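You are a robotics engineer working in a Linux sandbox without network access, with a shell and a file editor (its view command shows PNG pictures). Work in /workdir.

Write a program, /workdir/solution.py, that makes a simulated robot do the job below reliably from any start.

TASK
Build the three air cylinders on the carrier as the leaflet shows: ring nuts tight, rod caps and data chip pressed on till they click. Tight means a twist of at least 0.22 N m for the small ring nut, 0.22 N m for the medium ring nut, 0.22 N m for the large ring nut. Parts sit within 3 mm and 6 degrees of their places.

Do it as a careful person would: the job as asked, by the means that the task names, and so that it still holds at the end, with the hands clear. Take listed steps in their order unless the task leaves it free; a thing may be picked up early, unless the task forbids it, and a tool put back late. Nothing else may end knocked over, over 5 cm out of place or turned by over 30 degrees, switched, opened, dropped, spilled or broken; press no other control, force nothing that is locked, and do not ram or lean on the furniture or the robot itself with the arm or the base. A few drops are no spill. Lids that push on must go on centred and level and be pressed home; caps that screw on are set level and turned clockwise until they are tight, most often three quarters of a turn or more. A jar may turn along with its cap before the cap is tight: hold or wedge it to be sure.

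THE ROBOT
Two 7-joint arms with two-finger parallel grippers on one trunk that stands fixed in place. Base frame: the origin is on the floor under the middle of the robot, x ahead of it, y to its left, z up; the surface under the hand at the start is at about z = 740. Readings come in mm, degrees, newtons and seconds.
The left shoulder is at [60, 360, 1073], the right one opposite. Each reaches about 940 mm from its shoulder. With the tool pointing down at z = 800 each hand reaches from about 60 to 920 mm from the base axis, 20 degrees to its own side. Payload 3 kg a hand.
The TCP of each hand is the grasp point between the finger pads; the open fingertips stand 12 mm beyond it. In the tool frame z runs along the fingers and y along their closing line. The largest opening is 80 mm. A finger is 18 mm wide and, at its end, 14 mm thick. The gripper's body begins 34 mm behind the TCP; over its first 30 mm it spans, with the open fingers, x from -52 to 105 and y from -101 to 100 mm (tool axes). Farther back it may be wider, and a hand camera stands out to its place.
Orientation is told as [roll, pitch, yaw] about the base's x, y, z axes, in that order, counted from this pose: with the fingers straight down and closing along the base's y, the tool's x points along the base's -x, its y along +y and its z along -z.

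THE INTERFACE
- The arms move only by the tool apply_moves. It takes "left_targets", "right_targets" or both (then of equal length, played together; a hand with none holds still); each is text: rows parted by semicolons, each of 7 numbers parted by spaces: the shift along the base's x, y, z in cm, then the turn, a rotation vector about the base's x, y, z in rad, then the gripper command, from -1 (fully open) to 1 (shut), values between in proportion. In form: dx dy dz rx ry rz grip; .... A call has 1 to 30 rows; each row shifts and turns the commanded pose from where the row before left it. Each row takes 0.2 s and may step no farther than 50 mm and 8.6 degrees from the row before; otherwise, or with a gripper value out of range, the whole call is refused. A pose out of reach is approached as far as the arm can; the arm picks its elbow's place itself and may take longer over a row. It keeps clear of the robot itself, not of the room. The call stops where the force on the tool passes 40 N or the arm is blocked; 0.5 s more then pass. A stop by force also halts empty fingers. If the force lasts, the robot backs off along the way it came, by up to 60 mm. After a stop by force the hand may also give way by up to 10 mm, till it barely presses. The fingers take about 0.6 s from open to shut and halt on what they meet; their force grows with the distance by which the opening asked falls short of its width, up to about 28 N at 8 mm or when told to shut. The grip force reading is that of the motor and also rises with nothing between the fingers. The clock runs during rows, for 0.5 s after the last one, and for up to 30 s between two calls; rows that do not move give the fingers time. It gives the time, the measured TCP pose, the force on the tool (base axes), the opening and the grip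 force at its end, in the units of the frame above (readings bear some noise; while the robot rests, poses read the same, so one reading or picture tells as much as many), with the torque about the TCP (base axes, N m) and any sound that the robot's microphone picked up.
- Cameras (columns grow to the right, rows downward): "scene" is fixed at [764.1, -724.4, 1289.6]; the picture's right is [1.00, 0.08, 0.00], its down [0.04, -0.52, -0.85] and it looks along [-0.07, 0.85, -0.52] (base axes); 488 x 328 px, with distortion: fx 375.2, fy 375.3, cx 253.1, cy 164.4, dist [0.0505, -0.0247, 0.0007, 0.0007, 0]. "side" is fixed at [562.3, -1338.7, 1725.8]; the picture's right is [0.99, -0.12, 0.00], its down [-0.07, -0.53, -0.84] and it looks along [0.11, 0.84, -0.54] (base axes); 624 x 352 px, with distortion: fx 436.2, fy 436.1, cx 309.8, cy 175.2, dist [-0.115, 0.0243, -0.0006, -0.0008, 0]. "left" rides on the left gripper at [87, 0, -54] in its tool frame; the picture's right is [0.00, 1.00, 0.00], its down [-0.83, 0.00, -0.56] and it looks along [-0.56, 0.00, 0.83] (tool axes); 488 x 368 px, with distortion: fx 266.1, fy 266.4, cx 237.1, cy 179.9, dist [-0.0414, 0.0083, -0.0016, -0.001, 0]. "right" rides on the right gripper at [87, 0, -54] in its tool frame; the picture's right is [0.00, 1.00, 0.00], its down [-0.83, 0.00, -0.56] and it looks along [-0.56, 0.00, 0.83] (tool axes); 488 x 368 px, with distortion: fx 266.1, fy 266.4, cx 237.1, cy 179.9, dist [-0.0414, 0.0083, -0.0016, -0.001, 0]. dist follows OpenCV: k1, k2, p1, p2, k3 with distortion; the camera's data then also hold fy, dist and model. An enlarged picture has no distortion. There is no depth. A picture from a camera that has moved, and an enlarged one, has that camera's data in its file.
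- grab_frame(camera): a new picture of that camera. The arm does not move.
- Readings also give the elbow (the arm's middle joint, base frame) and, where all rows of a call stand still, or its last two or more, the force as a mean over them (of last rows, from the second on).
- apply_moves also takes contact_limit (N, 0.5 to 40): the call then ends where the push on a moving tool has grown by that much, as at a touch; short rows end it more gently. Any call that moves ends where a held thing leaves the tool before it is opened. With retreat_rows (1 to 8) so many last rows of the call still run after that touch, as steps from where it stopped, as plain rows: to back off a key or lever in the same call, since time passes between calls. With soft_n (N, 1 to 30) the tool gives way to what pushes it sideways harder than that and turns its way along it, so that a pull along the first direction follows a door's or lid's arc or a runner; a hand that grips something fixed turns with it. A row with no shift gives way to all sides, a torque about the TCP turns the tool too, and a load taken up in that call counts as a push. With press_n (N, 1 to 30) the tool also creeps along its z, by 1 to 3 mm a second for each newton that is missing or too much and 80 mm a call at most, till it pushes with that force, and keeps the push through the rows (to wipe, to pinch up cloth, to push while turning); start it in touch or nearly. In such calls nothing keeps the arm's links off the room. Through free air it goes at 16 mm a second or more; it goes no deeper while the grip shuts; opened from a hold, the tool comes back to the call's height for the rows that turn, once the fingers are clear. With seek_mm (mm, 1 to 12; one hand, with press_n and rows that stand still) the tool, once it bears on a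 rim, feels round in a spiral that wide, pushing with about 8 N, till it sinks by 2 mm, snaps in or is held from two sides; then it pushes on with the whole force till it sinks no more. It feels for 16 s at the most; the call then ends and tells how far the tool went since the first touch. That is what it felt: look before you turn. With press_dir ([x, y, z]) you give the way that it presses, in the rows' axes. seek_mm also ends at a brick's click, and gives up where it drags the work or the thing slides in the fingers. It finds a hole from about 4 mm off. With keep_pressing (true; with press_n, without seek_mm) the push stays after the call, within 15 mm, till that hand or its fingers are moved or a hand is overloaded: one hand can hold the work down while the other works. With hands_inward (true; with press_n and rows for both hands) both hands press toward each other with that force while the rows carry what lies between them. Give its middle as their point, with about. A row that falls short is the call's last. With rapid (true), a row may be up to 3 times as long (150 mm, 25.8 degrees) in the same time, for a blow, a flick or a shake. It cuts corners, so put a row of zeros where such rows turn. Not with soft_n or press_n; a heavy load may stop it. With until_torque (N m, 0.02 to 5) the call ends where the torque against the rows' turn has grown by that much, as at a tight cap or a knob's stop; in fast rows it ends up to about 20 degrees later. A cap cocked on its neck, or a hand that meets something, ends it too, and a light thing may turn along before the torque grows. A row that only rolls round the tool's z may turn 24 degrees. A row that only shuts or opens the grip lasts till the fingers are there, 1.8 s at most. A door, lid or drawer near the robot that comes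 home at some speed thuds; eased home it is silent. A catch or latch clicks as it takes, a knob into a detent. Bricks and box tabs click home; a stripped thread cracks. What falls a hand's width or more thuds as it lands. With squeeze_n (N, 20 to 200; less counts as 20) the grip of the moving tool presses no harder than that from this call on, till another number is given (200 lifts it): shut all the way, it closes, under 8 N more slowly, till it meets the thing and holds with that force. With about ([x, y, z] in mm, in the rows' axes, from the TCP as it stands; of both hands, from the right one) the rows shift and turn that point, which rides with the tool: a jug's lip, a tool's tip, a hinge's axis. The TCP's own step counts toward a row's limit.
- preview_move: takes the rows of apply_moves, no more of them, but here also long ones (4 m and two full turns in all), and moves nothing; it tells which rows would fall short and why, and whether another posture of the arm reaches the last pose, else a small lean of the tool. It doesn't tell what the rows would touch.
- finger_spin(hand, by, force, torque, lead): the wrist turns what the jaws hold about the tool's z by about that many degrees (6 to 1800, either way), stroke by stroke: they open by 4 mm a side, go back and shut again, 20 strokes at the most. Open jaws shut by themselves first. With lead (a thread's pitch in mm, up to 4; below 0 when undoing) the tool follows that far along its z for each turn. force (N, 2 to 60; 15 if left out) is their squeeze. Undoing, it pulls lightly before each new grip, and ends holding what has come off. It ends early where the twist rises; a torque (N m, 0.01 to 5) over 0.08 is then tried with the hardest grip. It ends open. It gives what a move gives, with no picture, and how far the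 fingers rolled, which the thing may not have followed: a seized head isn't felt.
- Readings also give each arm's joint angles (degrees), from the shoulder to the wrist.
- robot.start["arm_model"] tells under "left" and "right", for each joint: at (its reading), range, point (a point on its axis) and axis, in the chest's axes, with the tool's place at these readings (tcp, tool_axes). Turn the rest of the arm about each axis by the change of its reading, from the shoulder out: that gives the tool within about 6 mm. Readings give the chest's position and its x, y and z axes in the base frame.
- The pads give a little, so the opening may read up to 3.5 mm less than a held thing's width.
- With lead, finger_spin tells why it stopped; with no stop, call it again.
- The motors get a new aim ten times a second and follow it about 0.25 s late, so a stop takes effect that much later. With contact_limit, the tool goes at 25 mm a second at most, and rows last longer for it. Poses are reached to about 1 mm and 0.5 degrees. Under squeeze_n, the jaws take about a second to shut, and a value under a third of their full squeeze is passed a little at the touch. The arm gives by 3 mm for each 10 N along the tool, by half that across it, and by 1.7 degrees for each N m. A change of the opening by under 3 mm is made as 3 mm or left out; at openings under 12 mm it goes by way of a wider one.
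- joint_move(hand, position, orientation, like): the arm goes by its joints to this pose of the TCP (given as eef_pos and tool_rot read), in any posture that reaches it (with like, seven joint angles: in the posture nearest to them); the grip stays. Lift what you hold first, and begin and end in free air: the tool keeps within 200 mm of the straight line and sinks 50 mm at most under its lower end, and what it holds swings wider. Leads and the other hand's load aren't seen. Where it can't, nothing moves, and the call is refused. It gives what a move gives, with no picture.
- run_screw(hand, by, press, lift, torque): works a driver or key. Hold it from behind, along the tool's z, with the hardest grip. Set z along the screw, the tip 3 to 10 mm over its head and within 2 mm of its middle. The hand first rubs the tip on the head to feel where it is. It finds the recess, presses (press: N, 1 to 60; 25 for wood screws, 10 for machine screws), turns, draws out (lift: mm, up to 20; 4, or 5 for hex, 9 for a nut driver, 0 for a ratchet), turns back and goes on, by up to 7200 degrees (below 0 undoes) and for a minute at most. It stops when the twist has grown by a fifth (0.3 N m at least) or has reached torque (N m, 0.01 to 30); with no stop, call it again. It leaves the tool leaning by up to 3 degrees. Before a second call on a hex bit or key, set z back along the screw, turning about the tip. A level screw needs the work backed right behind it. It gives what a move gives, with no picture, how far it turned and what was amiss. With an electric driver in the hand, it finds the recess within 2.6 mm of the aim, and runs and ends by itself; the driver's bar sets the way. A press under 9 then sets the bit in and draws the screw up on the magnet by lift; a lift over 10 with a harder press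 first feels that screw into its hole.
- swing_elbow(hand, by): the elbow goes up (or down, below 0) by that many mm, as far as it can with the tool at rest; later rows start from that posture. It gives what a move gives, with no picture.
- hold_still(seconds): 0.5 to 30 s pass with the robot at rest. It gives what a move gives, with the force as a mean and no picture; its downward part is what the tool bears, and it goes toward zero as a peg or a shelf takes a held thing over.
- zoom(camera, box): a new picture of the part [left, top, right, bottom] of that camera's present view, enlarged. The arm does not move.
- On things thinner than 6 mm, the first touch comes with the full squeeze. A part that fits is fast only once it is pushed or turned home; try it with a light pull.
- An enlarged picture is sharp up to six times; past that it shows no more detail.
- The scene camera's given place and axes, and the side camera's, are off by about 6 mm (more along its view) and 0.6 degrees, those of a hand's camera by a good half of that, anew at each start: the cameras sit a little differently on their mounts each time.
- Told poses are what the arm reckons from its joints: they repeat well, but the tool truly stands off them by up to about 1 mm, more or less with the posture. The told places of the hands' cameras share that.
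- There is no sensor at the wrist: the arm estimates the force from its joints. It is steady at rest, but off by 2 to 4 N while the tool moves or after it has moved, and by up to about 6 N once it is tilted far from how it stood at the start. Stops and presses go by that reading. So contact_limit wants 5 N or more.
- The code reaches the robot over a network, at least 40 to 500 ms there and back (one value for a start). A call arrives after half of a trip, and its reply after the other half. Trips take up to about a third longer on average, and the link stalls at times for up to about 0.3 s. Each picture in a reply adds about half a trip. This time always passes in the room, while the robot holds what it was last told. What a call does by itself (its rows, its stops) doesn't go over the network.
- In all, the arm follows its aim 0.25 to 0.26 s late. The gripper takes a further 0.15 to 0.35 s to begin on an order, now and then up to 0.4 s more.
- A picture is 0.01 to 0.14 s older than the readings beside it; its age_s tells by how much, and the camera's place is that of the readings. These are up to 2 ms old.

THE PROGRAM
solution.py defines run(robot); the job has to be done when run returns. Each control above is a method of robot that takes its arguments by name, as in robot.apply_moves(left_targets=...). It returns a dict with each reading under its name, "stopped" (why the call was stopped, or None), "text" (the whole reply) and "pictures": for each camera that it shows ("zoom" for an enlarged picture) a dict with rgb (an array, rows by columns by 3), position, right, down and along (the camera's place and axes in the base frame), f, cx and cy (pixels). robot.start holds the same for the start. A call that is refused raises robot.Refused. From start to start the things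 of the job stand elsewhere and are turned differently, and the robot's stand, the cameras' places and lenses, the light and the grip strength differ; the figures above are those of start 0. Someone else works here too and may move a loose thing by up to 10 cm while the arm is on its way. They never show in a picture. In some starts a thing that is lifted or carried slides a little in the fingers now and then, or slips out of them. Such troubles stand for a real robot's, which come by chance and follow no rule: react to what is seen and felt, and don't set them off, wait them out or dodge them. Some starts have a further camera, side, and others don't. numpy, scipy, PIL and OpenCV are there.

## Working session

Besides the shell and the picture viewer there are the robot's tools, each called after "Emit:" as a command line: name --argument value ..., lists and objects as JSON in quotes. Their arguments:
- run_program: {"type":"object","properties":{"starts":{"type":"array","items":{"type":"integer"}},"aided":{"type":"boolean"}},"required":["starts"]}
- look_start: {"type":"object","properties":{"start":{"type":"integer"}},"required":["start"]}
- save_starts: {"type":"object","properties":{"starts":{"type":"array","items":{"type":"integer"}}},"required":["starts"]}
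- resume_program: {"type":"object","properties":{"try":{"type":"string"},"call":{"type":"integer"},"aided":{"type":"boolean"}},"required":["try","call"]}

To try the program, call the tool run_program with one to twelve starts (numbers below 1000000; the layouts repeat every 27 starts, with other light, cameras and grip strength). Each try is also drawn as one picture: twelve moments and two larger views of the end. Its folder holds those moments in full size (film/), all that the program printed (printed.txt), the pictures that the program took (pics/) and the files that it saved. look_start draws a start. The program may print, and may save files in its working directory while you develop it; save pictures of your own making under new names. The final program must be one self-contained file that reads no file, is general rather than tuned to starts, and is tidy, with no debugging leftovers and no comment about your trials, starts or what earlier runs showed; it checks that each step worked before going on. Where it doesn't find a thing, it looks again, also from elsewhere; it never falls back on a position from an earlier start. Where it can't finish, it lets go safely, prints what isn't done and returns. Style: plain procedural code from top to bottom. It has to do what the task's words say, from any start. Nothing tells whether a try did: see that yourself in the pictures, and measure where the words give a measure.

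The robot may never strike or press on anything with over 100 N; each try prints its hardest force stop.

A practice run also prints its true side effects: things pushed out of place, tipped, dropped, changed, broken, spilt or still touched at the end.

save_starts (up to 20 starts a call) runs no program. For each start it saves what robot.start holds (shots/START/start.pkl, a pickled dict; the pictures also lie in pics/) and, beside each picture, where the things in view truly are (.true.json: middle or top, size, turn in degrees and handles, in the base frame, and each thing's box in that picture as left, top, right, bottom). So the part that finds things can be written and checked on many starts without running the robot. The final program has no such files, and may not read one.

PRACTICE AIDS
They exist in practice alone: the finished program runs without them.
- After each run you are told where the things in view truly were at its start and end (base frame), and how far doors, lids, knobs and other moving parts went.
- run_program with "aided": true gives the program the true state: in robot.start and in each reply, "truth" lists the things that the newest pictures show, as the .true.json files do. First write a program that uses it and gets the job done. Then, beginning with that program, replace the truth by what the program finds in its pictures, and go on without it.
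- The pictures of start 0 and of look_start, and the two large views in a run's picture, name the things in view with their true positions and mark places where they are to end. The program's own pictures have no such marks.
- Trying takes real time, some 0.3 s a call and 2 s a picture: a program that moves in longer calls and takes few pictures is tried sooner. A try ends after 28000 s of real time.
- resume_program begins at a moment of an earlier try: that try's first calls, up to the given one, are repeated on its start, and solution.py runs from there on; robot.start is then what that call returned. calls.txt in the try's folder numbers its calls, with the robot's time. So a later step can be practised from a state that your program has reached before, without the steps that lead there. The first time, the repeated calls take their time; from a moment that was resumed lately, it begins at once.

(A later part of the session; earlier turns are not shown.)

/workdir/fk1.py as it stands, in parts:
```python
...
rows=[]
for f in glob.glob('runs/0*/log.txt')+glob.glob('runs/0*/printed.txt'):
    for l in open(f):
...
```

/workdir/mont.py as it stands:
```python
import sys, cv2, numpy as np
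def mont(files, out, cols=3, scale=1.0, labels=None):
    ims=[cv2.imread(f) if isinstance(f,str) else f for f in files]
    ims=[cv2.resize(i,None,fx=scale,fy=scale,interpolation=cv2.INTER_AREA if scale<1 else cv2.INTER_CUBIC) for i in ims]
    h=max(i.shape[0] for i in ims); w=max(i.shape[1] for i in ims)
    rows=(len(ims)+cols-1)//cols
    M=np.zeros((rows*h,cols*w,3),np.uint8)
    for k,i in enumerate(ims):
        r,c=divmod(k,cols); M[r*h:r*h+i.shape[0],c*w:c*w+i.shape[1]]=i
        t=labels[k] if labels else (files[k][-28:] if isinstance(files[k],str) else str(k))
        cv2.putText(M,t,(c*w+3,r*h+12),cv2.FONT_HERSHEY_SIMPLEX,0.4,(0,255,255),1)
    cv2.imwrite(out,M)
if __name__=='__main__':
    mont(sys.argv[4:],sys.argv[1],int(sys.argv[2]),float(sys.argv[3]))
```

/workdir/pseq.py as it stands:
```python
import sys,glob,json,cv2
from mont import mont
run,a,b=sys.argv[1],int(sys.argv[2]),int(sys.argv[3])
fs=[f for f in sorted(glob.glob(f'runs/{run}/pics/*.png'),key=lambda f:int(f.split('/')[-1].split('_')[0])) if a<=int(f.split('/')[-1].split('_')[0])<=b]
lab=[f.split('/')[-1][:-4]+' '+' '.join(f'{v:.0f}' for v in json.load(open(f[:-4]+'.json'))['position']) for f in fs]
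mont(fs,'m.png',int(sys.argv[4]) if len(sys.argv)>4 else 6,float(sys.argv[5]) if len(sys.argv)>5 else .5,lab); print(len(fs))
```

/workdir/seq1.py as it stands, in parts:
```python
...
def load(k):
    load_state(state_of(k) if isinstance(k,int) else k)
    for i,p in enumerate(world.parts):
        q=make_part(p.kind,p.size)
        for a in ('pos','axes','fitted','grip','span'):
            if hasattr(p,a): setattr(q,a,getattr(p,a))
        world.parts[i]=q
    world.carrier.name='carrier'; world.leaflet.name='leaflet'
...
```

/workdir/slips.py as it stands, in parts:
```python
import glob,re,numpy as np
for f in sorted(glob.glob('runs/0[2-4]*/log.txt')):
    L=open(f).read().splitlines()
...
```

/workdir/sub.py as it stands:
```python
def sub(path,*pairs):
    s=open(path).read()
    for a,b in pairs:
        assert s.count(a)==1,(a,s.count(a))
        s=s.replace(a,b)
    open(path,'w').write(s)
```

View /workdir/m.png

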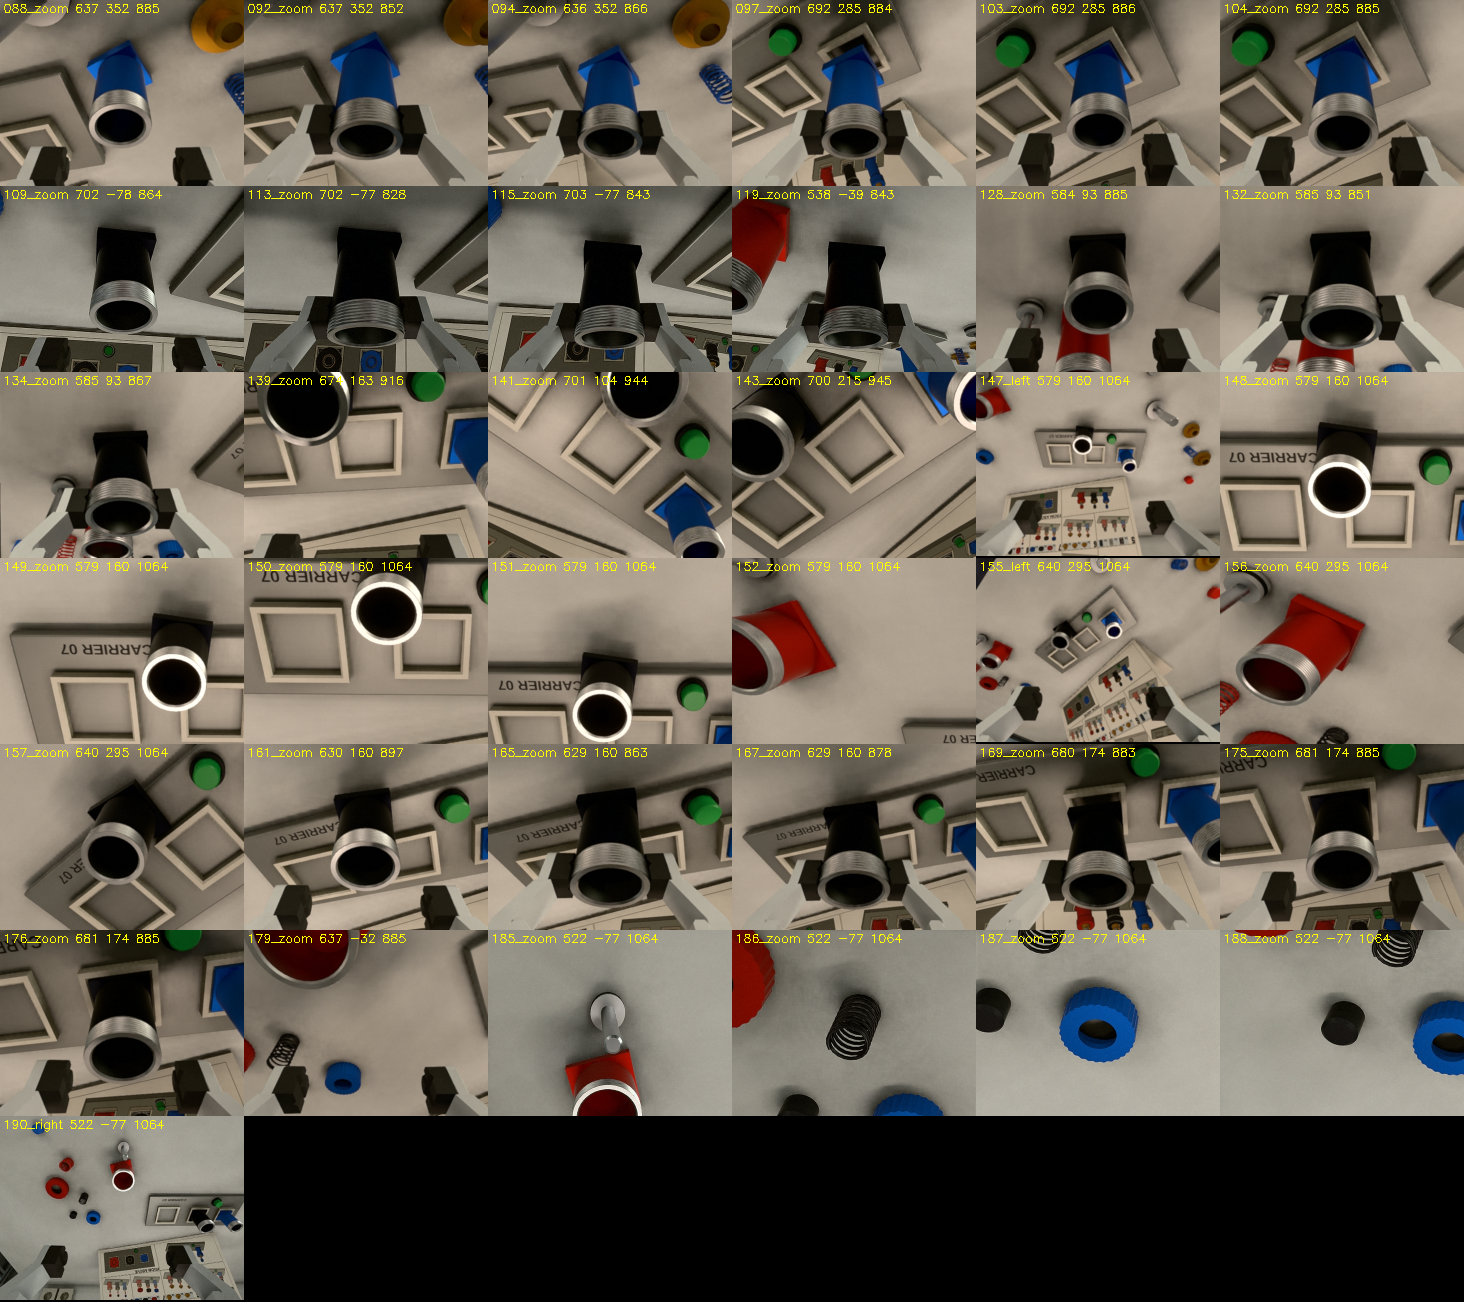

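```bash
cd /workdir && cat > peek.py <<'E'
def run(robot):
    print(robot.start["stopped"])
    print("\n".join(l for l in robot.start["text"].splitlines() if not l.startswith(("right_", "chest"))))
    robot.grab_frame(camera="left")
E
cp peek.py solution.py
```

```text
(no output)
```

Emit:
resume_program --try "046_start74" --call 111

```text
start 74: the program ran to its end; ended at 197 s after 1 calls; force stops 1, the hardest at 40 N; side effects: none; picture: runs/047_start74/film.png
truly, at the start (base frame, mm): small barrel middle [720.0, 331.0, 771.0], turned -74.0 degrees; small piston middle [581.0, -64.0, 788.0], turned -122.0 degrees; small spring middle [754.0, 416.0, 757.0], turned -96.0 degrees; small guide bush middle [545.0, 359.0, 751.0], turned -96.0 degrees; medium barrel middle [792.0, -43.0, 771.0], turned -76.0 degrees; medium piston middle [571.0, 277.0, 788.0], turned -70.0 degrees; medium spring middle [708.0, -169.0, 757.0], turned -73.0 degrees; medium guide bush middle [701.0, 403.0, 751.0], turned -127.0 degrees; large barrel middle [710.0, -77.0, 771.0], turned -73.0 degrees; large piston middle [653.0, 298.0, 788.0], turned -84.0 degrees; large spring middle [616.0, -195.0, 757.0], turned -74.0 degrees; large guide bush middle [785.0, 470.0, 751.0], turned -101.0 degrees; small ring nut middle [782.0, -152.0, 748.0], turned -69.0 degrees; small rod cap middle [543.0, -244.0, 748.0], turned -94.0 degrees; medium ring nut middle [729.0, 608.0, 748.0], turned -94.0 degrees; medium rod cap middle [772.0, -212.0, 748.0], turned -92.0 degrees
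truly, at the end (base frame, mm): small barrel middle [766.0, 242.0, 783.0], turned -90.0 degrees; small piston middle [581.0, -64.0, 788.0], turned -122.0 degrees; small spring middle [754.0, 416.0, 757.0], turned -96.0 degrees; small guide bush middle [545.0, 359.0, 751.0], turned -96.0 degrees; medium barrel middle [712.0, 135.0, 783.0], turned -8.0 degrees; medium piston middle [571.0, 277.0, 788.0], turned -70.0 degrees; medium spring middle [708.0, -169.0, 757.0], turned -73.0 degrees; medium guide bush middle [701.0, 403.0, 751.0], turned -127.0 degrees; large barrel middle [638.0, -65.0, 771.0], turned -75.0 degrees; large piston middle [653.0, 298.0, 788.0], turned -84.0 degrees; large spring middle [616.0, -195.0, 757.0], turned -74.0 degrees; large guide bush middle [785.0, 470.0, 751.0], turned -101.0 degrees; small ring nut middle [782.0, -152.0, 748.0], turned -69.0 degrees; small rod cap middle [543.0, -244.0, 748.0], turned -94.0 degrees; medium ring nut middle [729.0, 608.0, 748.0], turned -94.0 degrees; medium rod cap middle [772.0, -212.0, 748.0], turned -92.0 degrees
stopped in row 14 (left hand): the held thing left the tool; the commanded pose is now the measured one
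time_s: 196.0
left_eef_pos: [760.2, 156.7, 840.2]
left_tool_rot: [-0.1, -0.1, -4.5]
left_wrist_force: [0.2, -0.4, -0.3]
left_moment: [-0.19, -0.21, -0.02]
left_grip_width: 0.0
left_finger_force: 16.5
left_joint angles: [16.9, 47.9, -0.9, 80.9, 0.9, 51.1, 11.2]
left_elbow: [338.1, 276.9, 1223.1]
left joints allow a turn about the tool's z of: [240.0, -120.0]
stops so far: 1, the hardest at 40 N
stopped in row 14 (left hand): the held thing left the tool; the commanded pose is now the measured one
```

```bash
cd /workdir && cp bak/solution_v6.py solution.py
```

```text
(no output)
```

```bash
cd /workdir && sed -n '1,112p' runs/046_start74/calls.txt | awk '{printf "%s:%s:%s ", $1,$2,substr($4,1,5)}'; echo; head -3 runs/046_start74/calls.txt; python3 pseq.py 046_start74 52 104; cp peek.py solution.py
```

```text
1:0.2:grab_ 2:4.5:apply 3:8.0:apply 4:8.4:zoom 5:8.9:zoom 6:12.6:apply 7:13.0:zoom 8:18.4:apply 9:18.8:zoom 10:24.2:apply 11:28.1:apply 12:28.5:zoom 13:29.0:zoom 14:29.6:zoom 15:33.3:apply 16:33.6:zoom 17:34.2:zoom 18:39.7:apply 19:40.0:zoom 20:40.6:zoom 21:42.0:grab_ 22:46.9:apply 23:47.3:grab_ 24:48.8:grab_ 25:51.2:zoom 26:52.4:zoom 27:53.3:zoom 28:54.4:zoom 29:55.3:zoom 30:56.1:zoom 31:57.0:zoom 32:57.9:zoom 33:58.9:zoom 34:59.9:zoom 35:61.0:zoom 36:62.0:zoom 37:62.8:zoom 38:63.9:zoom 39:64.9:grab_ 40:66.4:zoom 41:67.1:zoom 42:67.8:zoom 43:68.8:zoom 44:69.4:zoom 45:70.5:zoom 46:71.4:zoom 47:72.4:zoom 48:73.1:zoom 49:74.2:zoom 50:79.3:apply 51:79.8:previ 52:84.7:apply 53:85.0:zoom 54:88.3:apply 55:89.8:apply 56:90.2:zoom 57:92.3:apply 58:92.7:zoom 59:97.1:apply 60:97.5:zoom 61:99.6:apply 62:102.1:apply 63:104.6:apply 64:106.0:apply 65:107.3:apply 66:109.1:apply 67:110.6:apply 68:110.9:zoom 69:111.5:zoom 70:112.4:previ 71:115.1:apply 72:115.5:zoom 73:119.3:apply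 74:121.3:apply 75:121.7:zoom 76:124.0:apply 77:124.3:zoom 78:127.5:apply 79:127.9:zoom 80:130.0:apply 81:132.5:apply 82:133.9:apply 83:135.5:apply 84:135.9:zoom 85:136.4:zoom 86:142.6:apply 87:142.9:previ 88:147.7:apply 89:148.0:zoom 90:152.1:apply 91:154.1:apply 92:154.5:zoom 93:156.7:apply 94:157.1:zoom 95:158.1:previ 96:162.9:apply 97:163.3:zoom 98:166.8:apply 99:168.3:apply 100:170.4:apply 101:176.4:apply 102:177.7:apply 103:178.1:previ 104:182.8:apply 105:183.2:zoom 106:187.0:apply 107:189.0:apply 108:189.4:zoom 109:191.7:apply 110:192.0:zoom 111:196.0:apply 112:197.5:apply 
1 0.2 s grab_frame
2 4.5 s apply_moves
3 8.0 s apply_moves
19
```

View /workdir/m.png

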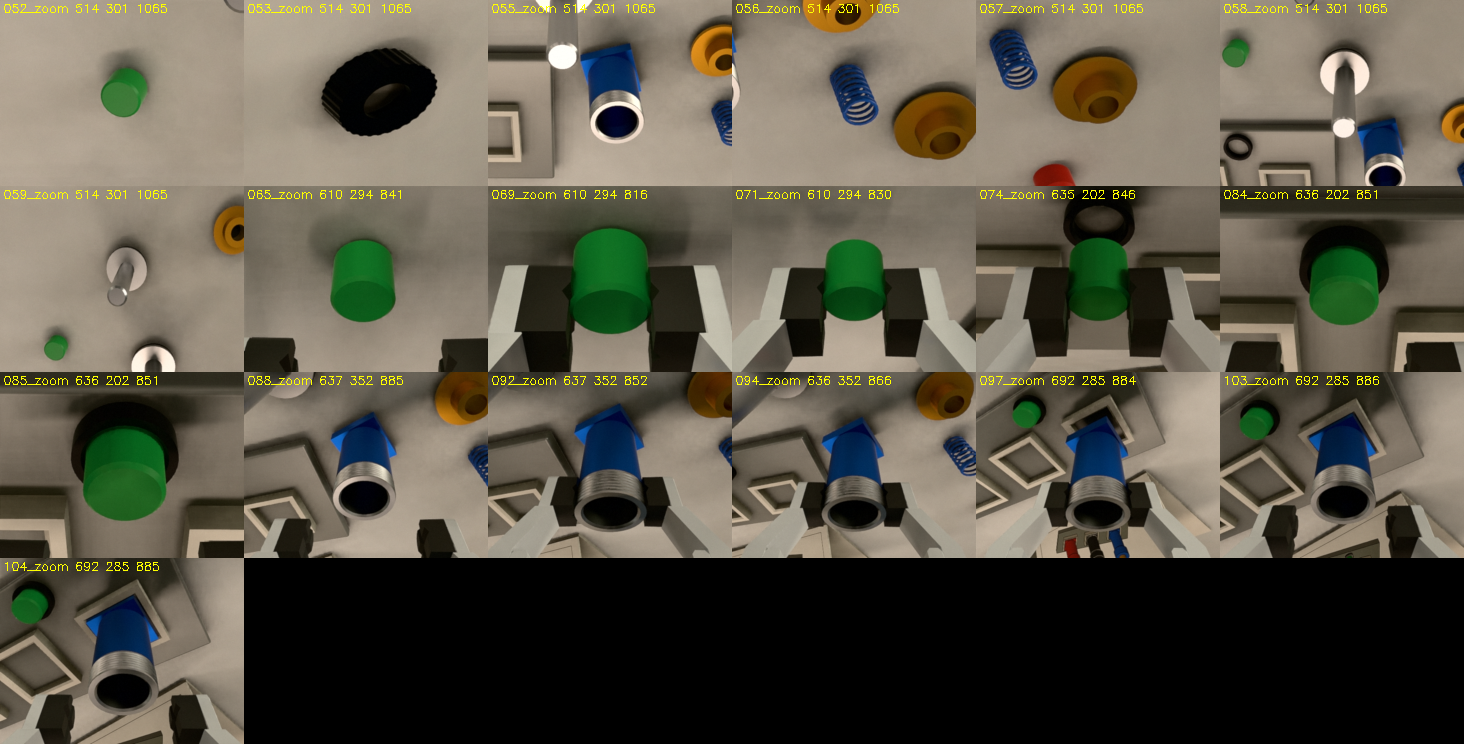

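Emit:
resume_program --try "046_start74" --call 98

```text
start 74: the program ran to its end; ended at 168 s after 1 calls; force stops 1, the hardest at 40 N; side effects: cyl medium barrel is still touched; picture: runs/048_start74/film.png
truly, at the start (base frame, mm): small barrel middle [720.0, 331.0, 771.0], turned -74.0 degrees; small piston middle [581.0, -64.0, 788.0], turned -122.0 degrees; small spring middle [754.0, 416.0, 757.0], turned -96.0 degrees; small guide bush middle [545.0, 359.0, 751.0], turned -96.0 degrees; medium barrel middle [792.0, -43.0, 771.0], turned -76.0 degrees; medium piston middle [571.0, 277.0, 788.0], turned -70.0 degrees; medium spring middle [708.0, -169.0, 757.0], turned -73.0 degrees; medium guide bush middle [701.0, 403.0, 751.0], turned -127.0 degrees; large barrel middle [710.0, -77.0, 771.0], turned -73.0 degrees; large piston middle [653.0, 298.0, 788.0], turned -84.0 degrees; large spring middle [616.0, -195.0, 757.0], turned -74.0 degrees; large guide bush middle [785.0, 470.0, 751.0], turned -101.0 degrees; small ring nut middle [782.0, -152.0, 748.0], turned -69.0 degrees; small rod cap middle [543.0, -244.0, 748.0], turned -94.0 degrees; medium ring nut middle [729.0, 608.0, 748.0], turned -94.0 degrees; medium rod cap middle [772.0, -212.0, 748.0], turned -92.0 degrees
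truly, at the end (base frame, mm): small barrel middle [766.0, 242.0, 783.0], turned -90.0 degrees; small piston middle [581.0, -64.0, 788.0], turned -122.0 degrees; small spring middle [754.0, 416.0, 757.0], turned -96.0 degrees; small guide bush middle [545.0, 359.0, 751.0], turned -96.0 degrees; medium barrel middle [618.0, 14.0, 771.0], turned -63.0 degrees; medium piston middle [571.0, 277.0, 788.0], turned -70.0 degrees; medium spring middle [708.0, -169.0, 757.0], turned -73.0 degrees; medium guide bush middle [701.0, 403.0, 751.0], turned -127.0 degrees; large barrel middle [638.0, -65.0, 771.0], turned -75.0 degrees; large piston middle [653.0, 298.0, 788.0], turned -84.0 degrees; large spring middle [616.0, -195.0, 757.0], turned -74.0 degrees; large guide bush middle [785.0, 470.0, 751.0], turned -101.0 degrees; small ring nut middle [782.0, -152.0, 748.0], turned -69.0 degrees; small rod cap middle [543.0, -244.0, 748.0], turned -94.0 degrees; medium ring nut middle [729.0, 608.0, 748.0], turned -94.0 degrees; medium rod cap middle [772.0, -212.0, 748.0], turned -92.0 degrees
None
time_s: 166.8
left_eef_pos: [470.1, 499.2, 1020.1]
left_tool_rot: [0.1, -0.1, -0.1]
left_wrist_force: [0.5, -0.5, -0.5]
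left_moment: [-0.08, 0.2, -0.02]
left_grip_width: 43.2
left_finger_force: 0.0
left_joint angles: [-8.9, -16.3, -9.7, 144.2, -3.5, 51.8, -16.1]
left_elbow: [47.1, 372.2, 1399.0]
right joints allow a turn about the tool's z of: [150.0, -250.0]
stops so far: 1, the hardest at 40 N
```

Emit:
resume_program --try "046_start74" --call 90

```text
start 74: the program ran to its end; ended at 153 s after 1 calls; force stops 1, the hardest at 40 N; side effects: none; picture: runs/049_start74/film.png
truly, at the start (base frame, mm): small barrel middle [720.0, 331.0, 771.0], turned -74.0 degrees; small piston middle [581.0, -64.0, 788.0], turned -122.0 degrees; small spring middle [754.0, 416.0, 757.0], turned -96.0 degrees; small guide bush middle [545.0, 359.0, 751.0], turned -96.0 degrees; medium barrel middle [792.0, -43.0, 771.0], turned -76.0 degrees; medium piston middle [571.0, 277.0, 788.0], turned -70.0 degrees; medium spring middle [708.0, -169.0, 757.0], turned -73.0 degrees; medium guide bush middle [701.0, 403.0, 751.0], turned -127.0 degrees; large barrel middle [710.0, -77.0, 771.0], turned -73.0 degrees; large piston middle [653.0, 298.0, 788.0], turned -84.0 degrees; large spring middle [616.0, -195.0, 757.0], turned -74.0 degrees; large guide bush middle [785.0, 470.0, 751.0], turned -101.0 degrees; small ring nut middle [782.0, -152.0, 748.0], turned -69.0 degrees; small rod cap middle [543.0, -244.0, 748.0], turned -94.0 degrees; medium ring nut middle [729.0, 608.0, 748.0], turned -94.0 degrees; medium rod cap middle [772.0, -212.0, 748.0], turned -92.0 degrees
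truly, at the end (base frame, mm): small barrel middle [766.0, 242.0, 783.0], turned -90.0 degrees; small piston middle [581.0, -64.0, 788.0], turned -122.0 degrees; small spring middle [754.0, 416.0, 757.0], turned -96.0 degrees; small guide bush middle [545.0, 359.0, 751.0], turned -96.0 degrees; medium barrel middle [792.0, -43.0, 771.0], turned -76.0 degrees; medium piston middle [571.0, 277.0, 788.0], turned -70.0 degrees; medium spring middle [708.0, -169.0, 757.0], turned -73.0 degrees; medium guide bush middle [701.0, 403.0, 751.0], turned -127.0 degrees; large barrel middle [638.0, -65.0, 771.0], turned -75.0 degrees; large piston middle [653.0, 298.0, 788.0], turned -84.0 degrees; large spring middle [616.0, -195.0, 757.0], turned -74.0 degrees; large guide bush middle [785.0, 470.0, 751.0], turned -101.0 degrees; small ring nut middle [782.0, -152.0, 748.0], turned -69.0 degrees; small rod cap middle [543.0, -244.0, 748.0], turned -94.0 degrees; medium ring nut middle [729.0, 608.0, 748.0], turned -94.0 degrees; medium rod cap middle [772.0, -212.0, 748.0], turned -92.0 degrees
None
time_s: 152.1
left_eef_pos: [470.2, 499.2, 1020.1]
left_tool_rot: [0.1, -0.1, -0.1]
left_wrist_force: [0.4, -0.6, -0.6]
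left_moment: [0.02, -0.09, -0.12]
left_grip_width: 43.2
left_finger_force: 0.0
left_joint angles: [-8.9, -16.3, -9.7, 144.2, -3.5, 51.8, -16.1]
left_elbow: [47.1, 372.2, 1399.0]
right joints allow a turn about the tool's z of: [130.0, -230.0]
stops so far: 1, the hardest at 40 N
```

Emit:
resume_program --try "046_start74" --call 67

```text
start 74: the program ran to its end; ended at 111 s after 1 calls; force stops 1, the hardest at 40 N; side effects: none; picture: runs/050_start74/film.png
truly, at the start (base frame, mm): small barrel middle [720.0, 331.0, 771.0], turned -74.0 degrees; small piston middle [581.0, -64.0, 788.0], turned -122.0 degrees; small spring middle [754.0, 416.0, 757.0], turned -96.0 degrees; small guide bush middle [545.0, 359.0, 751.0], turned -96.0 degrees; medium barrel middle [792.0, -43.0, 771.0], turned -76.0 degrees; medium piston middle [571.0, 277.0, 788.0], turned -70.0 degrees; medium spring middle [708.0, -169.0, 757.0], turned -73.0 degrees; medium guide bush middle [701.0, 403.0, 751.0], turned -127.0 degrees; large barrel middle [710.0, -77.0, 771.0], turned -73.0 degrees; large piston middle [653.0, 298.0, 788.0], turned -84.0 degrees; large spring middle [616.0, -195.0, 757.0], turned -74.0 degrees; large guide bush middle [785.0, 470.0, 751.0], turned -101.0 degrees; small ring nut middle [782.0, -152.0, 748.0], turned -69.0 degrees; small rod cap middle [543.0, -244.0, 748.0], turned -94.0 degrees; medium ring nut middle [729.0, 608.0, 748.0], turned -94.0 degrees; medium rod cap middle [772.0, -212.0, 748.0], turned -92.0 degrees
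truly, at the end (base frame, mm): small barrel middle [720.0, 331.0, 771.0], turned -74.0 degrees; small piston middle [581.0, -64.0, 788.0], turned -122.0 degrees; small spring middle [754.0, 416.0, 757.0], turned -96.0 degrees; small guide bush middle [545.0, 359.0, 751.0], turned -96.0 degrees; medium barrel middle [792.0, -43.0, 771.0], turned -76.0 degrees; medium piston middle [571.0, 277.0, 788.0], turned -70.0 degrees; medium spring middle [708.0, -169.0, 757.0], turned -73.0 degrees; medium guide bush middle [701.0, 403.0, 751.0], turned -127.0 degrees; large barrel middle [710.0, -77.0, 771.0], turned -73.0 degrees; large piston middle [653.0, 298.0, 788.0], turned -84.0 degrees; large spring middle [616.0, -195.0, 757.0], turned -74.0 degrees; large guide bush middle [785.0, 470.0, 751.0], turned -101.0 degrees; small ring nut middle [782.0, -152.0, 748.0], turned -69.0 degrees; small rod cap middle [543.0, -244.0, 748.0], turned -94.0 degrees; medium ring nut middle [729.0, 608.0, 748.0], turned -94.0 degrees; medium rod cap middle [772.0, -212.0, 748.0], turned -92.0 degrees
None
time_s: 110.6
left_eef_pos: [722.2, 202.6, 797.2]
left_tool_rot: [0.0, -0.4, 0.1]
left_wrist_force: [0.6, 0.2, 0.5]
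left_moment: [-0.41, -0.07, -0.1]
left_grip_width: 27.8
left_finger_force: 0.0
left_joint angles: [15.7, 44.2, -2.6, 95.5, 2.8, 40.0, 11.8]
left_elbow: [330.1, 287.9, 1242.1]
left joints allow a turn about the tool's z of: [250.0, -130.0]
stops so far: 1, the hardest at 40 N
```

Emit:
resume_program --try "046_start74" --call 64

```text
start 74: the program ran to its end; ended at 107 s after 1 calls; force stops 1, the hardest at 40 N; side effects: cyl carrier is still touched; cyl chip is still touched; picture: runs/051_start74/film.png
truly, at the start (base frame, mm): small barrel middle [720.0, 331.0, 771.0], turned -74.0 degrees; small piston middle [581.0, -64.0, 788.0], turned -122.0 degrees; small spring middle [754.0, 416.0, 757.0], turned -96.0 degrees; small guide bush middle [545.0, 359.0, 751.0], turned -96.0 degrees; medium barrel middle [792.0, -43.0, 771.0], turned -76.0 degrees; medium piston middle [571.0, 277.0, 788.0], turned -70.0 degrees; medium spring middle [708.0, -169.0, 757.0], turned -73.0 degrees; medium guide bush middle [701.0, 403.0, 751.0], turned -127.0 degrees; large barrel middle [710.0, -77.0, 771.0], turned -73.0 degrees; large piston middle [653.0, 298.0, 788.0], turned -84.0 degrees; large spring middle [616.0, -195.0, 757.0], turned -74.0 degrees; large guide bush middle [785.0, 470.0, 751.0], turned -101.0 degrees; small ring nut middle [782.0, -152.0, 748.0], turned -69.0 degrees; small rod cap middle [543.0, -244.0, 748.0], turned -94.0 degrees; medium ring nut middle [729.0, 608.0, 748.0], turned -94.0 degrees; medium rod cap middle [772.0, -212.0, 748.0], turned -92.0 degrees
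truly, at the end (base frame, mm): small barrel middle [720.0, 331.0, 771.0], turned -74.0 degrees; small piston middle [581.0, -64.0, 788.0], turned -122.0 degrees; small spring middle [754.0, 416.0, 757.0], turned -96.0 degrees; small guide bush middle [545.0, 359.0, 751.0], turned -96.0 degrees; medium barrel middle [792.0, -43.0, 771.0], turned -76.0 degrees; medium piston middle [571.0, 277.0, 788.0], turned -70.0 degrees; medium spring middle [708.0, -169.0, 757.0], turned -73.0 degrees; medium guide bush middle [701.0, 403.0, 751.0], turned -127.0 degrees; large barrel middle [710.0, -77.0, 771.0], turned -73.0 degrees; large piston middle [653.0, 298.0, 788.0], turned -84.0 degrees; large spring middle [616.0, -195.0, 757.0], turned -74.0 degrees; large guide bush middle [785.0, 470.0, 751.0], turned -101.0 degrees; small ring nut middle [782.0, -152.0, 748.0], turned -69.0 degrees; small rod cap middle [543.0, -244.0, 748.0], turned -94.0 degrees; medium ring nut middle [729.0, 608.0, 748.0], turned -94.0 degrees; medium rod cap middle [772.0, -212.0, 748.0], turned -92.0 degrees
stopped in row 3 (left hand): the force on the tool passed its limit at 40 N (the readings are from after the stop); the commanded pose is now the measured one
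time_s: 106.0
left_eef_pos: [722.0, 202.2, 770.3]
left_tool_rot: [0.0, -0.1, 0.0]
left_wrist_force: [-0.4, 0.0, 1.5]
left_mean force: [-5.09, 1.76, 18.37]
left_moment: [-0.08, -0.13, -0.01]
left_grip_width: 16.6
left_finger_force: 32.1
left_joint angles: [15.6, 47.4, -2.5, 94.1, 2.9, 38.4, 11.7]
left_elbow: [339.1, 285.9, 1226.1]
left joints allow a turn about the tool's z of: [250.0, -130.0]
heard: snap
stops so far: 1, the hardest at 40 N
stopped in row 3 (left hand): the force on the tool passed its limit at 40 N (the readings are from after the stop); the commanded pose is now the measured one
```

```bash
cd /workdir && cp bak/solution_v6.py solution.py && for f in runs/0{17,18,20,25,27,28,31,36,37,40,41}_start*/log.txt runs/0{17,18,20}_start*/printed.txt; do [ -f $f ] && awk -v F=$f '/^== state/{last=$3} /^!! \[.*moved/{print F, "after",last, substr($0,1,110)} /is not where it was/{print F,"after",last,"   ->",$0}' $f; done | sed 's/runs\///; s/\/log.txt//; s/\/printed.txt//' | cut -c1-170 | head -90
```

```text
018_start10 after medium_ring_nut !! [405] moved large piston [766.  68. 810.] -> [771.  70. 812.] {'size': [39.0, 39.0, 96.0], 'yaw': -73.0, 't
018_start10 after medium_ring_nut !! [405] moved large spring [766.  68. 791.] -> [769.  69. 793.] {'size': [25.0, 25.0, 34.0], 'yaw': -42.0, 't
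018_start10 after medium_ring_nut !! [405] moved large guide bush [766.  69. 819.] -> [771.  70. 821.] {'size': [47.0, 47.0, 22.0], 'yaw': -87.0
018_start10 after medium_ring_nut !! [407] moved large piston [771.  69. 812.] -> [766.  68. 810.] {'size': [39.0, 39.0, 96.0], 'yaw': -73.0, 't
018_start10 after medium_ring_nut !! [407] moved large spring [769.  68. 792.] -> [766.  68. 791.] {'size': [25.0, 25.0, 34.0], 'yaw': -41.0, 't
018_start10 after medium_ring_nut !! [407] moved large guide bush [771.  69. 820.] -> [766.  68. 819.] {'size': [47.0, 47.0, 22.0], 'yaw': -87.0
018_start14 after lost120 !! [146] moved medium piston [666. 324. 788.] -> [666. 324. 803.] {'size': [31.0, 31.0, 96.0], 'yaw': -59.0, '
018_start14 after lost120 !! [148] moved medium piston [666. 324. 803.] -> [773. 241. 865.] {'size': [31.0, 31.0, 96.0], 'yaw': -16.0, '
018_start14 after lost120 !! [150] moved medium piston [774. 241. 865.] -> [778. 242. 862.] {'size': [31.0, 31.0, 96.0], 'yaw': -16.0, '
018_start14 after lost120 !! [154] moved medium piston [781. 242. 862.] -> [781. 242. 866.] {'size': [31.0, 31.0, 96.0], 'yaw': -16.0, '
018_start14 after lost120 !! [155] moved medium piston [781. 242. 866.] -> [777. 242. 866.] {'size': [31.0, 31.0, 96.0], 'yaw': -15.0, '
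018_start14 after lost120 !! [157] moved medium piston [777. 242. 866.] -> [778. 242. 862.] {'size': [31.0, 31.0, 96.0], 'yaw': -15.0, '
018_start14 after lost120 !! [163] moved medium piston [780. 241. 862.] -> [779. 241. 868.] {'size': [31.0, 31.0, 96.0], 'yaw': -11.0, '
018_start14 after lost120 !! [166] moved medium piston [777. 241. 868.] -> [777. 242. 862.] {'size': [31.0, 31.0, 96.0], 'yaw': -11.0, '
018_start14 after lost120 !! [169] moved medium piston [778. 242. 862.] -> [781. 243. 862.] {'size': [31.0, 31.0, 96.0], 'yaw': -11.0, '
018_start14 after lost120 !! [172] moved medium piston [780. 242. 862.] -> [779. 242. 866.] {'size': [31.0, 31.0, 96.0], 'yaw': -11.0, '
018_start14 after lost120 !! [173] moved medium piston [779. 242. 866.] -> [776. 242. 867.] {'size': [31.0, 31.0, 96.0], 'yaw': -11.0, '
018_start14 after lost120 !! [175] moved medium piston [776. 242. 867.] -> [777. 242. 863.] {'size': [31.0, 31.0, 96.0], 'yaw': -11.0, '
018_start14 after lost120 !! [177] moved medium piston [778. 242. 863.] -> [777. 237. 862.] {'size': [31.0, 31.0, 96.0], 'yaw': -12.0, '
018_start14 after lost120 !! [179] moved medium piston [777. 237. 862.] -> [776. 237. 865.] {'size': [31.0, 31.0, 96.0], 'yaw': -12.0, '
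018_start14 after lost120 !! [180] moved medium piston [776. 237. 865.] -> [645. 243. 793.] {'size': [31.0, 31.0, 96.0], 'yaw': 8.0, 'ti
018_start14 after lost120 !! [182] moved medium piston [645. 243. 793.] -> [645. 244. 789.] {'size': [31.0, 31.0, 96.0], 'yaw': 8.0, 'ti
018_start14 after lost120 !! [183] moved medium piston [645. 244. 789.] -> [639. 242. 788.] {'size': [31.0, 31.0, 96.0], 'yaw': 8.0, 'ti
018_start5 after small_barrel !! [95] moved medium barrel [616.  46. 771.] -> [614. 128. 771.] {'size': [42.0, 42.0, 62.0], 'yaw': -136.0, '
018_start5 after small_barrel    -> the medium barrel is not where it was; looking for it
018_start6 after survey    -> the data chip is not where it was; looking for it
027_start3 after trouble82 !! [94] moved small piston [580. -14. 788.] -> [627. -52. 749.] {'size': [24.0, 24.0, 96.0], 'yaw': -132.0, 't
028_start18 after medium_barrel !! [124] moved large barrel [583.   6. 771.] -> [666.   8. 771.] {'size': [50.0, 50.0, 62.0], 'yaw': -57.0, 't
028_start18 after medium_barrel    -> the large barrel is not where it was; looking for it
028_start19 after large_guide_bush !! [385] moved small barrel [765. 241. 783.] -> [808. 242. 771.] {'size': [35.0, 35.0, 62.0], 'yaw': -87.0, 't
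028_start19 after large_guide_bush !! [385] moved small piston [765. 240. 810.] -> [834. 241. 762.] {'size': [24.0, 24.0, 96.0], 'yaw': -106.0, '
028_start19 after large_guide_bush !! [385] moved small spring [765. 241. 791.] -> [815. 241. 766.] {'size': [19.0, 19.0, 34.0], 'yaw': -102.0, '
028_start19 after large_guide_bush !! [385] moved small guide bush [765. 240. 819.] -> [842. 241. 760.] {'size': [32.0, 32.0, 22.0], 'yaw': -89.0
028_start19 after large_guide_bush !! [385] moved small ring nut [765. 241. 813.] -> [837. 241. 762.] {'size': [42.0, 42.0, 16.0], 'yaw': -87.0, 
031_start18 after large_guide_bush    -> the large ring nut is not where it was; looking for it
031_start23 after small_spring !! [259] moved medium spring [619. -45. 757.] -> [674. -70. 757.] {'size': [21.0, 21.0, 34.0], 'yaw': -63.0, '
031_start24 after lost57    -> the data chip is not where it was; looking for it
031_start25 after small_spring !! [294] moved medium spring [705. -60. 757.] -> [631. -78. 757.] {'size': [21.0, 21.0, 34.0], 'yaw': -99.0, '
031_start25 after small_spring    -> the medium spring is not where it was; looking for it
031_start25 after lost670 !! [684] moved small rod cap [658. 102. 749.] -> [639. 109. 749.] {'size': [18.0, 18.0, 17.0], 'yaw': 160.0, '
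031_start3 after lost64    -> the data chip is not where it was; looking for it
031_start3 after lost285    -> the medium piston is not where it was; looking for it
036_start32 after large_guide_bush !! [327] moved small ring nut [704. -60. 748.] -> [ 696. -153.  748.] {'size': [42.0, 42.0, 16.0], 'yaw': -92.
036_start32 after large_guide_bush    -> the small ring nut is not where it was; looking for it
036_start35 after small_spring !! [245] moved medium spring [692. -75. 757.] -> [740. -32. 757.] {'size': [21.0, 21.0, 34.0], 'yaw': -77.0, '
036_start35 after small_spring    -> the medium spring is not where it was; looking for it
036_start38 after small_barrel !! [134] moved medium barrel [898.  63. 771.] -> [897. 122. 771.] {'size': [42.0, 42.0, 62.0], 'yaw': -76.0, '
036_start38 after small_barrel    -> the medium barrel is not where it was; looking for it
036_start40 after medium_ring_nut    -> the large ring nut is not where it was; looking for it
036_start40 after lost411    -> the large ring nut is not where it was; looking for it
040_start10 after lost234 !! [248] moved medium barrel [590. -74. 771.] -> [551. -36. 771.] {'size': [42.0, 42.0, 62.0], 'yaw': 90.0, 't
040_start10 after lost234    -> the medium barrel is not where it was; looking for it
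040_start10 after lost499 !! [501] moved medium piston [531. 248. 747.] -> [479. 263.  11.] {'size': [31.0, 31.0, 96.0], 'yaw': -63.0, '
040_start12 after fail335 !! [338] moved small barrel [771. 228. 797.] -> [771. 208. 776.] {'size': [35.0, 35.0, 62.0], 'yaw': 0.0, 'til
040_start12 after fail335 !! [362] moved small barrel [771. 208. 776.] -> [770. 212. 776.] {'size': [35.0, 35.0, 62.0], 'yaw': 2.0, 'til
040_start12 after lost433 !! [435] moved large barrel [289. -39.  44.] -> [292.  18.  24.] {'size': [50.0, 50.0, 62.0], 'yaw': -162.0, '
040_start6 after lost377 !! [379] moved small guide bush [641. 435. 753.] -> [633. 394. 753.] {'size': [32.0, 32.0, 22.0], 'yaw': -20.0
040_start6 after fail658 !! [675] moved large guide bush [766.  69. 860.] -> [766.  67. 819.] {'size': [47.0, 47.0, 22.0], 'yaw': -79.0
040_start7 after small_barrel !! [145] moved medium barrel [569. -60. 771.] -> [593.  21. 771.] {'size': [42.0, 42.0, 62.0], 'yaw': -78.0, '
040_start7 after small_barrel    -> the medium barrel is not where it was; looking for it
040_start7 after lost376 !! [400] moved medium piston [817. 188. 758.] -> [816. 192. 758.] {'size': [31.0, 31.0, 96.0], 'yaw': -99.0, '
040_start9 after lost221 !! [242] moved small piston [607. 203. 749.] -> [608. 206. 749.] {'size': [24.0, 24.0, 96.0], 'yaw': -82.0, 't
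040_start9 after lost389 !! [391] moved small spring [778. 330. 749.] -> [859. 517. 749.] {'size': [19.0, 19.0, 34.0], 'yaw': -114.0, '
040_start9 after large_spring !! [530] moved large guide bush [734. 378. 751.] -> [733. 382. 751.] {'size': [47.0, 47.0, 22.0], 'yaw': -87.0
041_start11 after data_chip !! [121] moved small barrel [772. 342. 771.] -> [828. 333. 771.] {'size': [35.0, 35.0, 62.0], 'yaw': -109.0, '
041_start11 after data_chip    -> the small barrel is not where it was; looking for it
041_start11 after large_guide_bush !! [461] moved small ring nut [766. 242. 817.] -> [766. 242. 813.] {'size': [42.0, 42.0, 16.0], 'yaw': -81.0, 
041_start11 after small_ring_nut !! [498] moved medium ring nut [766. 160. 817.] -> [766. 160. 813.] {'size': [49.0, 49.0, 16.0], 'yaw': -142.0
041_start13 after survey    -> the data chip is not where it was; looking for it
041_start13 after lost196    -> the medium piston is not where it was; looking for it
018_start10 after  !! [405] moved large spring [766.  68. 791.] -> [769.  69. 793.] {'size': [25.0, 25.0, 34.0], 'yaw': -42.0, 't
018_start10 after  !! [405] moved large guide bush [766.  69. 819.] -> [771.  70. 821.] {'size': [47.0, 47.0, 22.0], 'yaw': -87.0
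018_start10 after  !! [407] moved large piston [771.  69. 812.] -> [766.  68. 810.] {'size': [39.0, 39.0, 96.0], 'yaw': -73.0, 't
018_start10 after  !! [407] moved large spring [769.  68. 792.] -> [766.  68. 791.] {'size': [25.0, 25.0, 34.0], 'yaw': -41.0, 't
018_start10 after  !! [407] moved large guide bush [771.  69. 820.] -> [766.  68. 819.] {'size': [47.0, 47.0, 22.0], 'yaw': -87.0
018_start14 after  !! [175] moved medium piston [776. 242. 867.] -> [777. 242. 863.] {'size': [31.0, 31.0, 96.0], 'yaw': -11.0, '
018_start14 after  !! [177] moved medium piston [778. 242. 863.] -> [777. 237. 862.] {'size': [31.0, 31.0, 96.0], 'yaw': -12.0, '
018_start14 after  !! [179] moved medium piston [777. 237. 862.] -> [776. 237. 865.] {'size': [31.0, 31.0, 96.0], 'yaw': -12.0, '
018_start14 after  !! [180] moved medium piston [776. 237. 865.] -> [645. 243. 793.] {'size': [31.0, 31.0, 96.0], 'yaw': 8.0, 'ti
018_start14 after  !! [182] moved medium piston [645. 243. 793.] -> [645. 244. 789.] {'size': [31.0, 31.0, 96.0], 'yaw': 8.0, 'ti
018_start14 after  !! [183] moved medium piston [645. 244. 789.] -> [639. 242. 788.] {'size': [31.0, 31.0, 96.0], 'yaw': 8.0, 'ti
018_start5 after  !! [95] moved medium barrel [616.  46. 771.] -> [614. 128. 771.] {'size': [42.0, 42.0, 62.0], 'yaw': -136.0, '
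018_start5 after     -> the medium barrel is not where it was; looking for it
018_start6 after     -> the data chip is not where it was; looking for it
```

```bash
cd /workdir && cat > fin.py <<'E'
import cv2,glob,json,sys,numpy as np
from mont import mont
ims=[];lab=[]
for s in range(65,77):
    fs=sorted(glob.glob(f'runs/046_start{s}/pics/*_zoom.png'),key=lambda f:int(f.split('/')[-1].split('_')[0]))
    P=[np.array(json.load(open(f[:-4]+'.json'))['position']) for f in fs]
    chip=[f for f,p in zip(fs,P) if np.linalg.norm(p-[635,202,851])<7]
    nut=[f for f,p in zip(fs,P) if np.linalg.norm(p[:2]-[679,68])<14 and 895<p[2]<910]
    for f,t in ((chip[-1],'chip'),(nut[-1],'nut'),(fs[-1],'cap')): ims.append(f); lab.append(f'{s} {t} '+f.split('/')[-1][:3])
mont(ims,'m.png',6,.5,lab)
E
python3 fin.py
```

```text
Traceback (most recent call last):
  File "/workdir/fin.py", line 9, in <module>
    for f,t in ((chip[-1],'chip'),(nut[-1],'nut'),(fs[-1],'cap')): ims.append(f); lab.append(f'{s} {t} '+f.split('/')[-1][:3])
                 ~~~~^^^^
IndexError: list index out of range
```

View /workdir/m.png

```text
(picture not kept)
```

```bash
cd /workdir && python3 - <<'E'
from sub import sub
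sub('fin.py',("np.linalg.norm(p-[635,202,851])<7","np.linalg.norm(p-[635,202,851])<16"),("np.linalg.norm(p[:2]-[679,68])<14 and 895<p[2]<910","np.linalg.norm(p[:2]-[766,68])<100 and abs(p[1]-68)<70 and p[0]>670 and 880<p[2]<915"))
E
python3 fin.py
```

```text
(no output)
```

View /workdir/m.png

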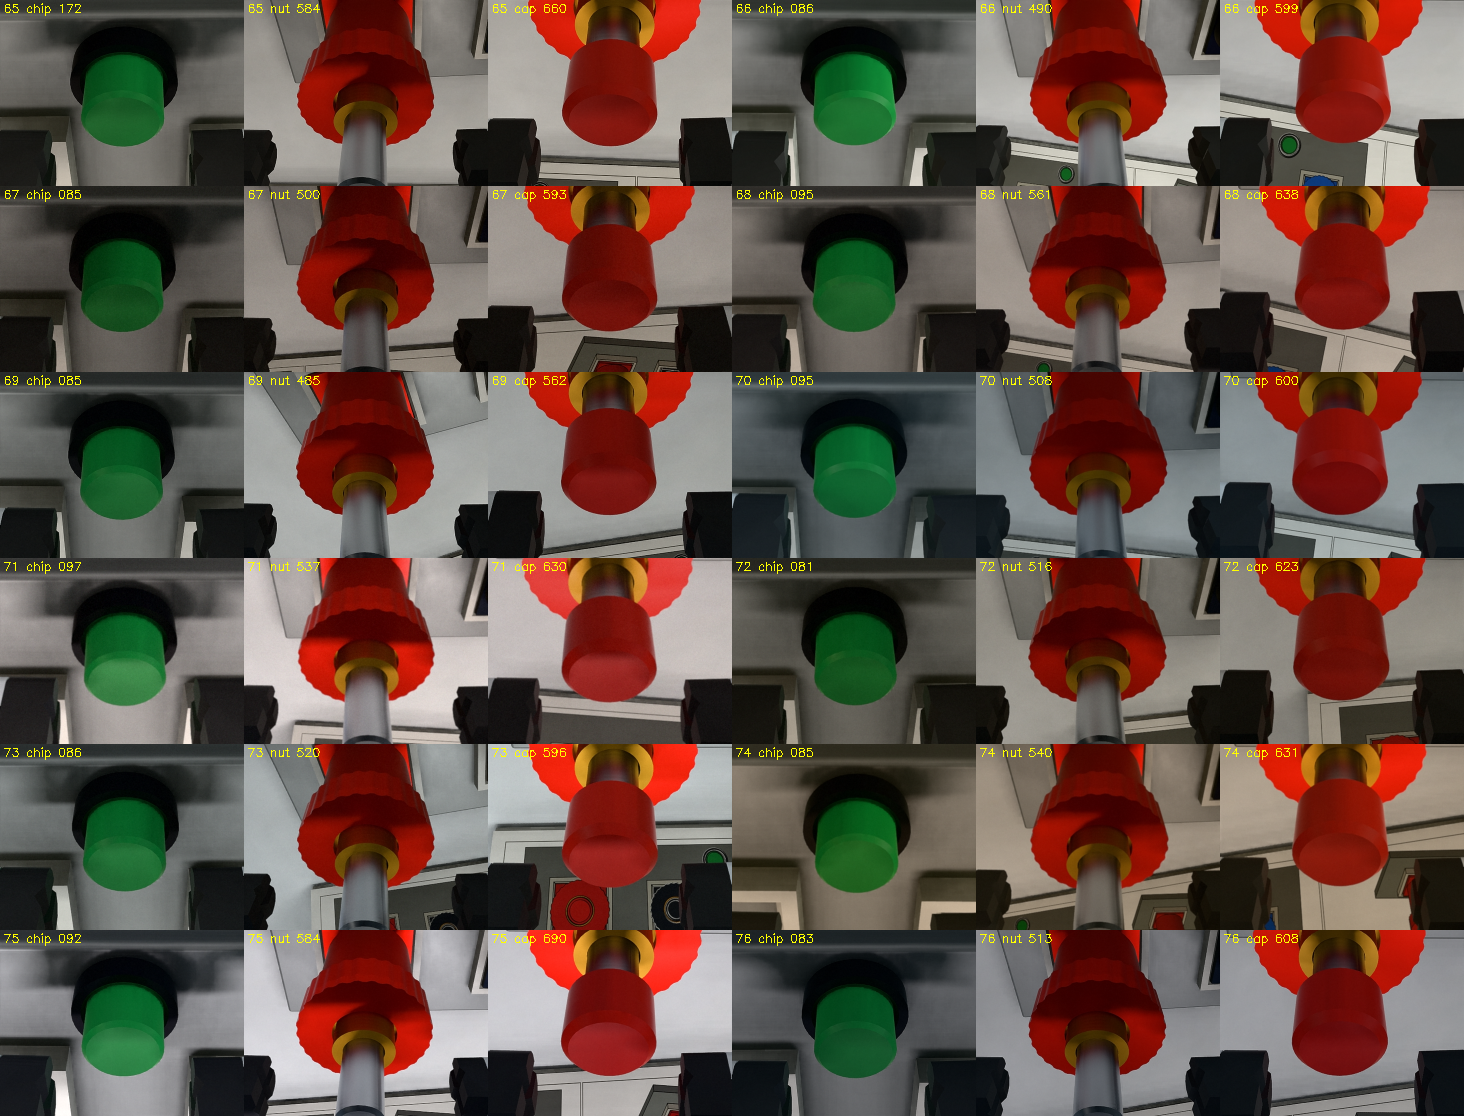

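```bash
cd /workdir && md5sum solution.py runs/046_start65/solution.py runs/046_start76/solution.py bak/solution_v6.py; grep -n -E "open\(|pickle|truth|imwrite|DEV|start [0-9]|trial[s ]|TODO" solution.py | grep -v "trial" ; grep -n "print(" solution.py; grep -n "#" solution.py | grep -v -e "-----" | cut -c1-150; python3 pseq.py 046_start75 120 215 7 .43
```

```text
0cbbac70ebd904fb64ca369658523ef9  solution.py
0cbbac70ebd904fb64ca369658523ef9  runs/046_start65/solution.py
0cbbac70ebd904fb64ca369658523ef9  runs/046_start76/solution.py
0cbbac70ebd904fb64ca369658523ef9  bak/solution_v6.py
1864:            print(f"{stuck}; taking it afresh")
1866:            print(f"{lost}; looking for it")
1880:            print(f"the {hand} hand could not withdraw: {trouble}")
1892:        print(f"stopped: {trouble}")
1895:        print("not done: " + ", ".join(part.name for part in world.parts[done:]))
1897:        print("the three cylinders are built")
24:# Each colour is a weighting of red, green and blue; EITHER is a step in brightness of any sign.
29:# The carrier's frame has its origin on the table, under the middle pocket.
36:# The leaflet's frame has its origin at the middle of its lower edge.
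1063:# The tilts from which a part is tried when it may lean on something.
1231:            if winner.kind in ("spring", "data chip") and axes[:, 2] @ (before + .3 * UP) < 0:  # both ends look alike
1260:    if .2 < support < .6:  # the hand may stand a little higher or lower than the arm tells
1611:# Heights of a part's foot over the table: where it passes a rod's tip or a rim, and where it sits.
1615:# How low the fingers take each part, and by how much it may stop short of that.
1619:# The twist (N m) that a nut is turned to, and the least that is accepted at each further go.
30
```

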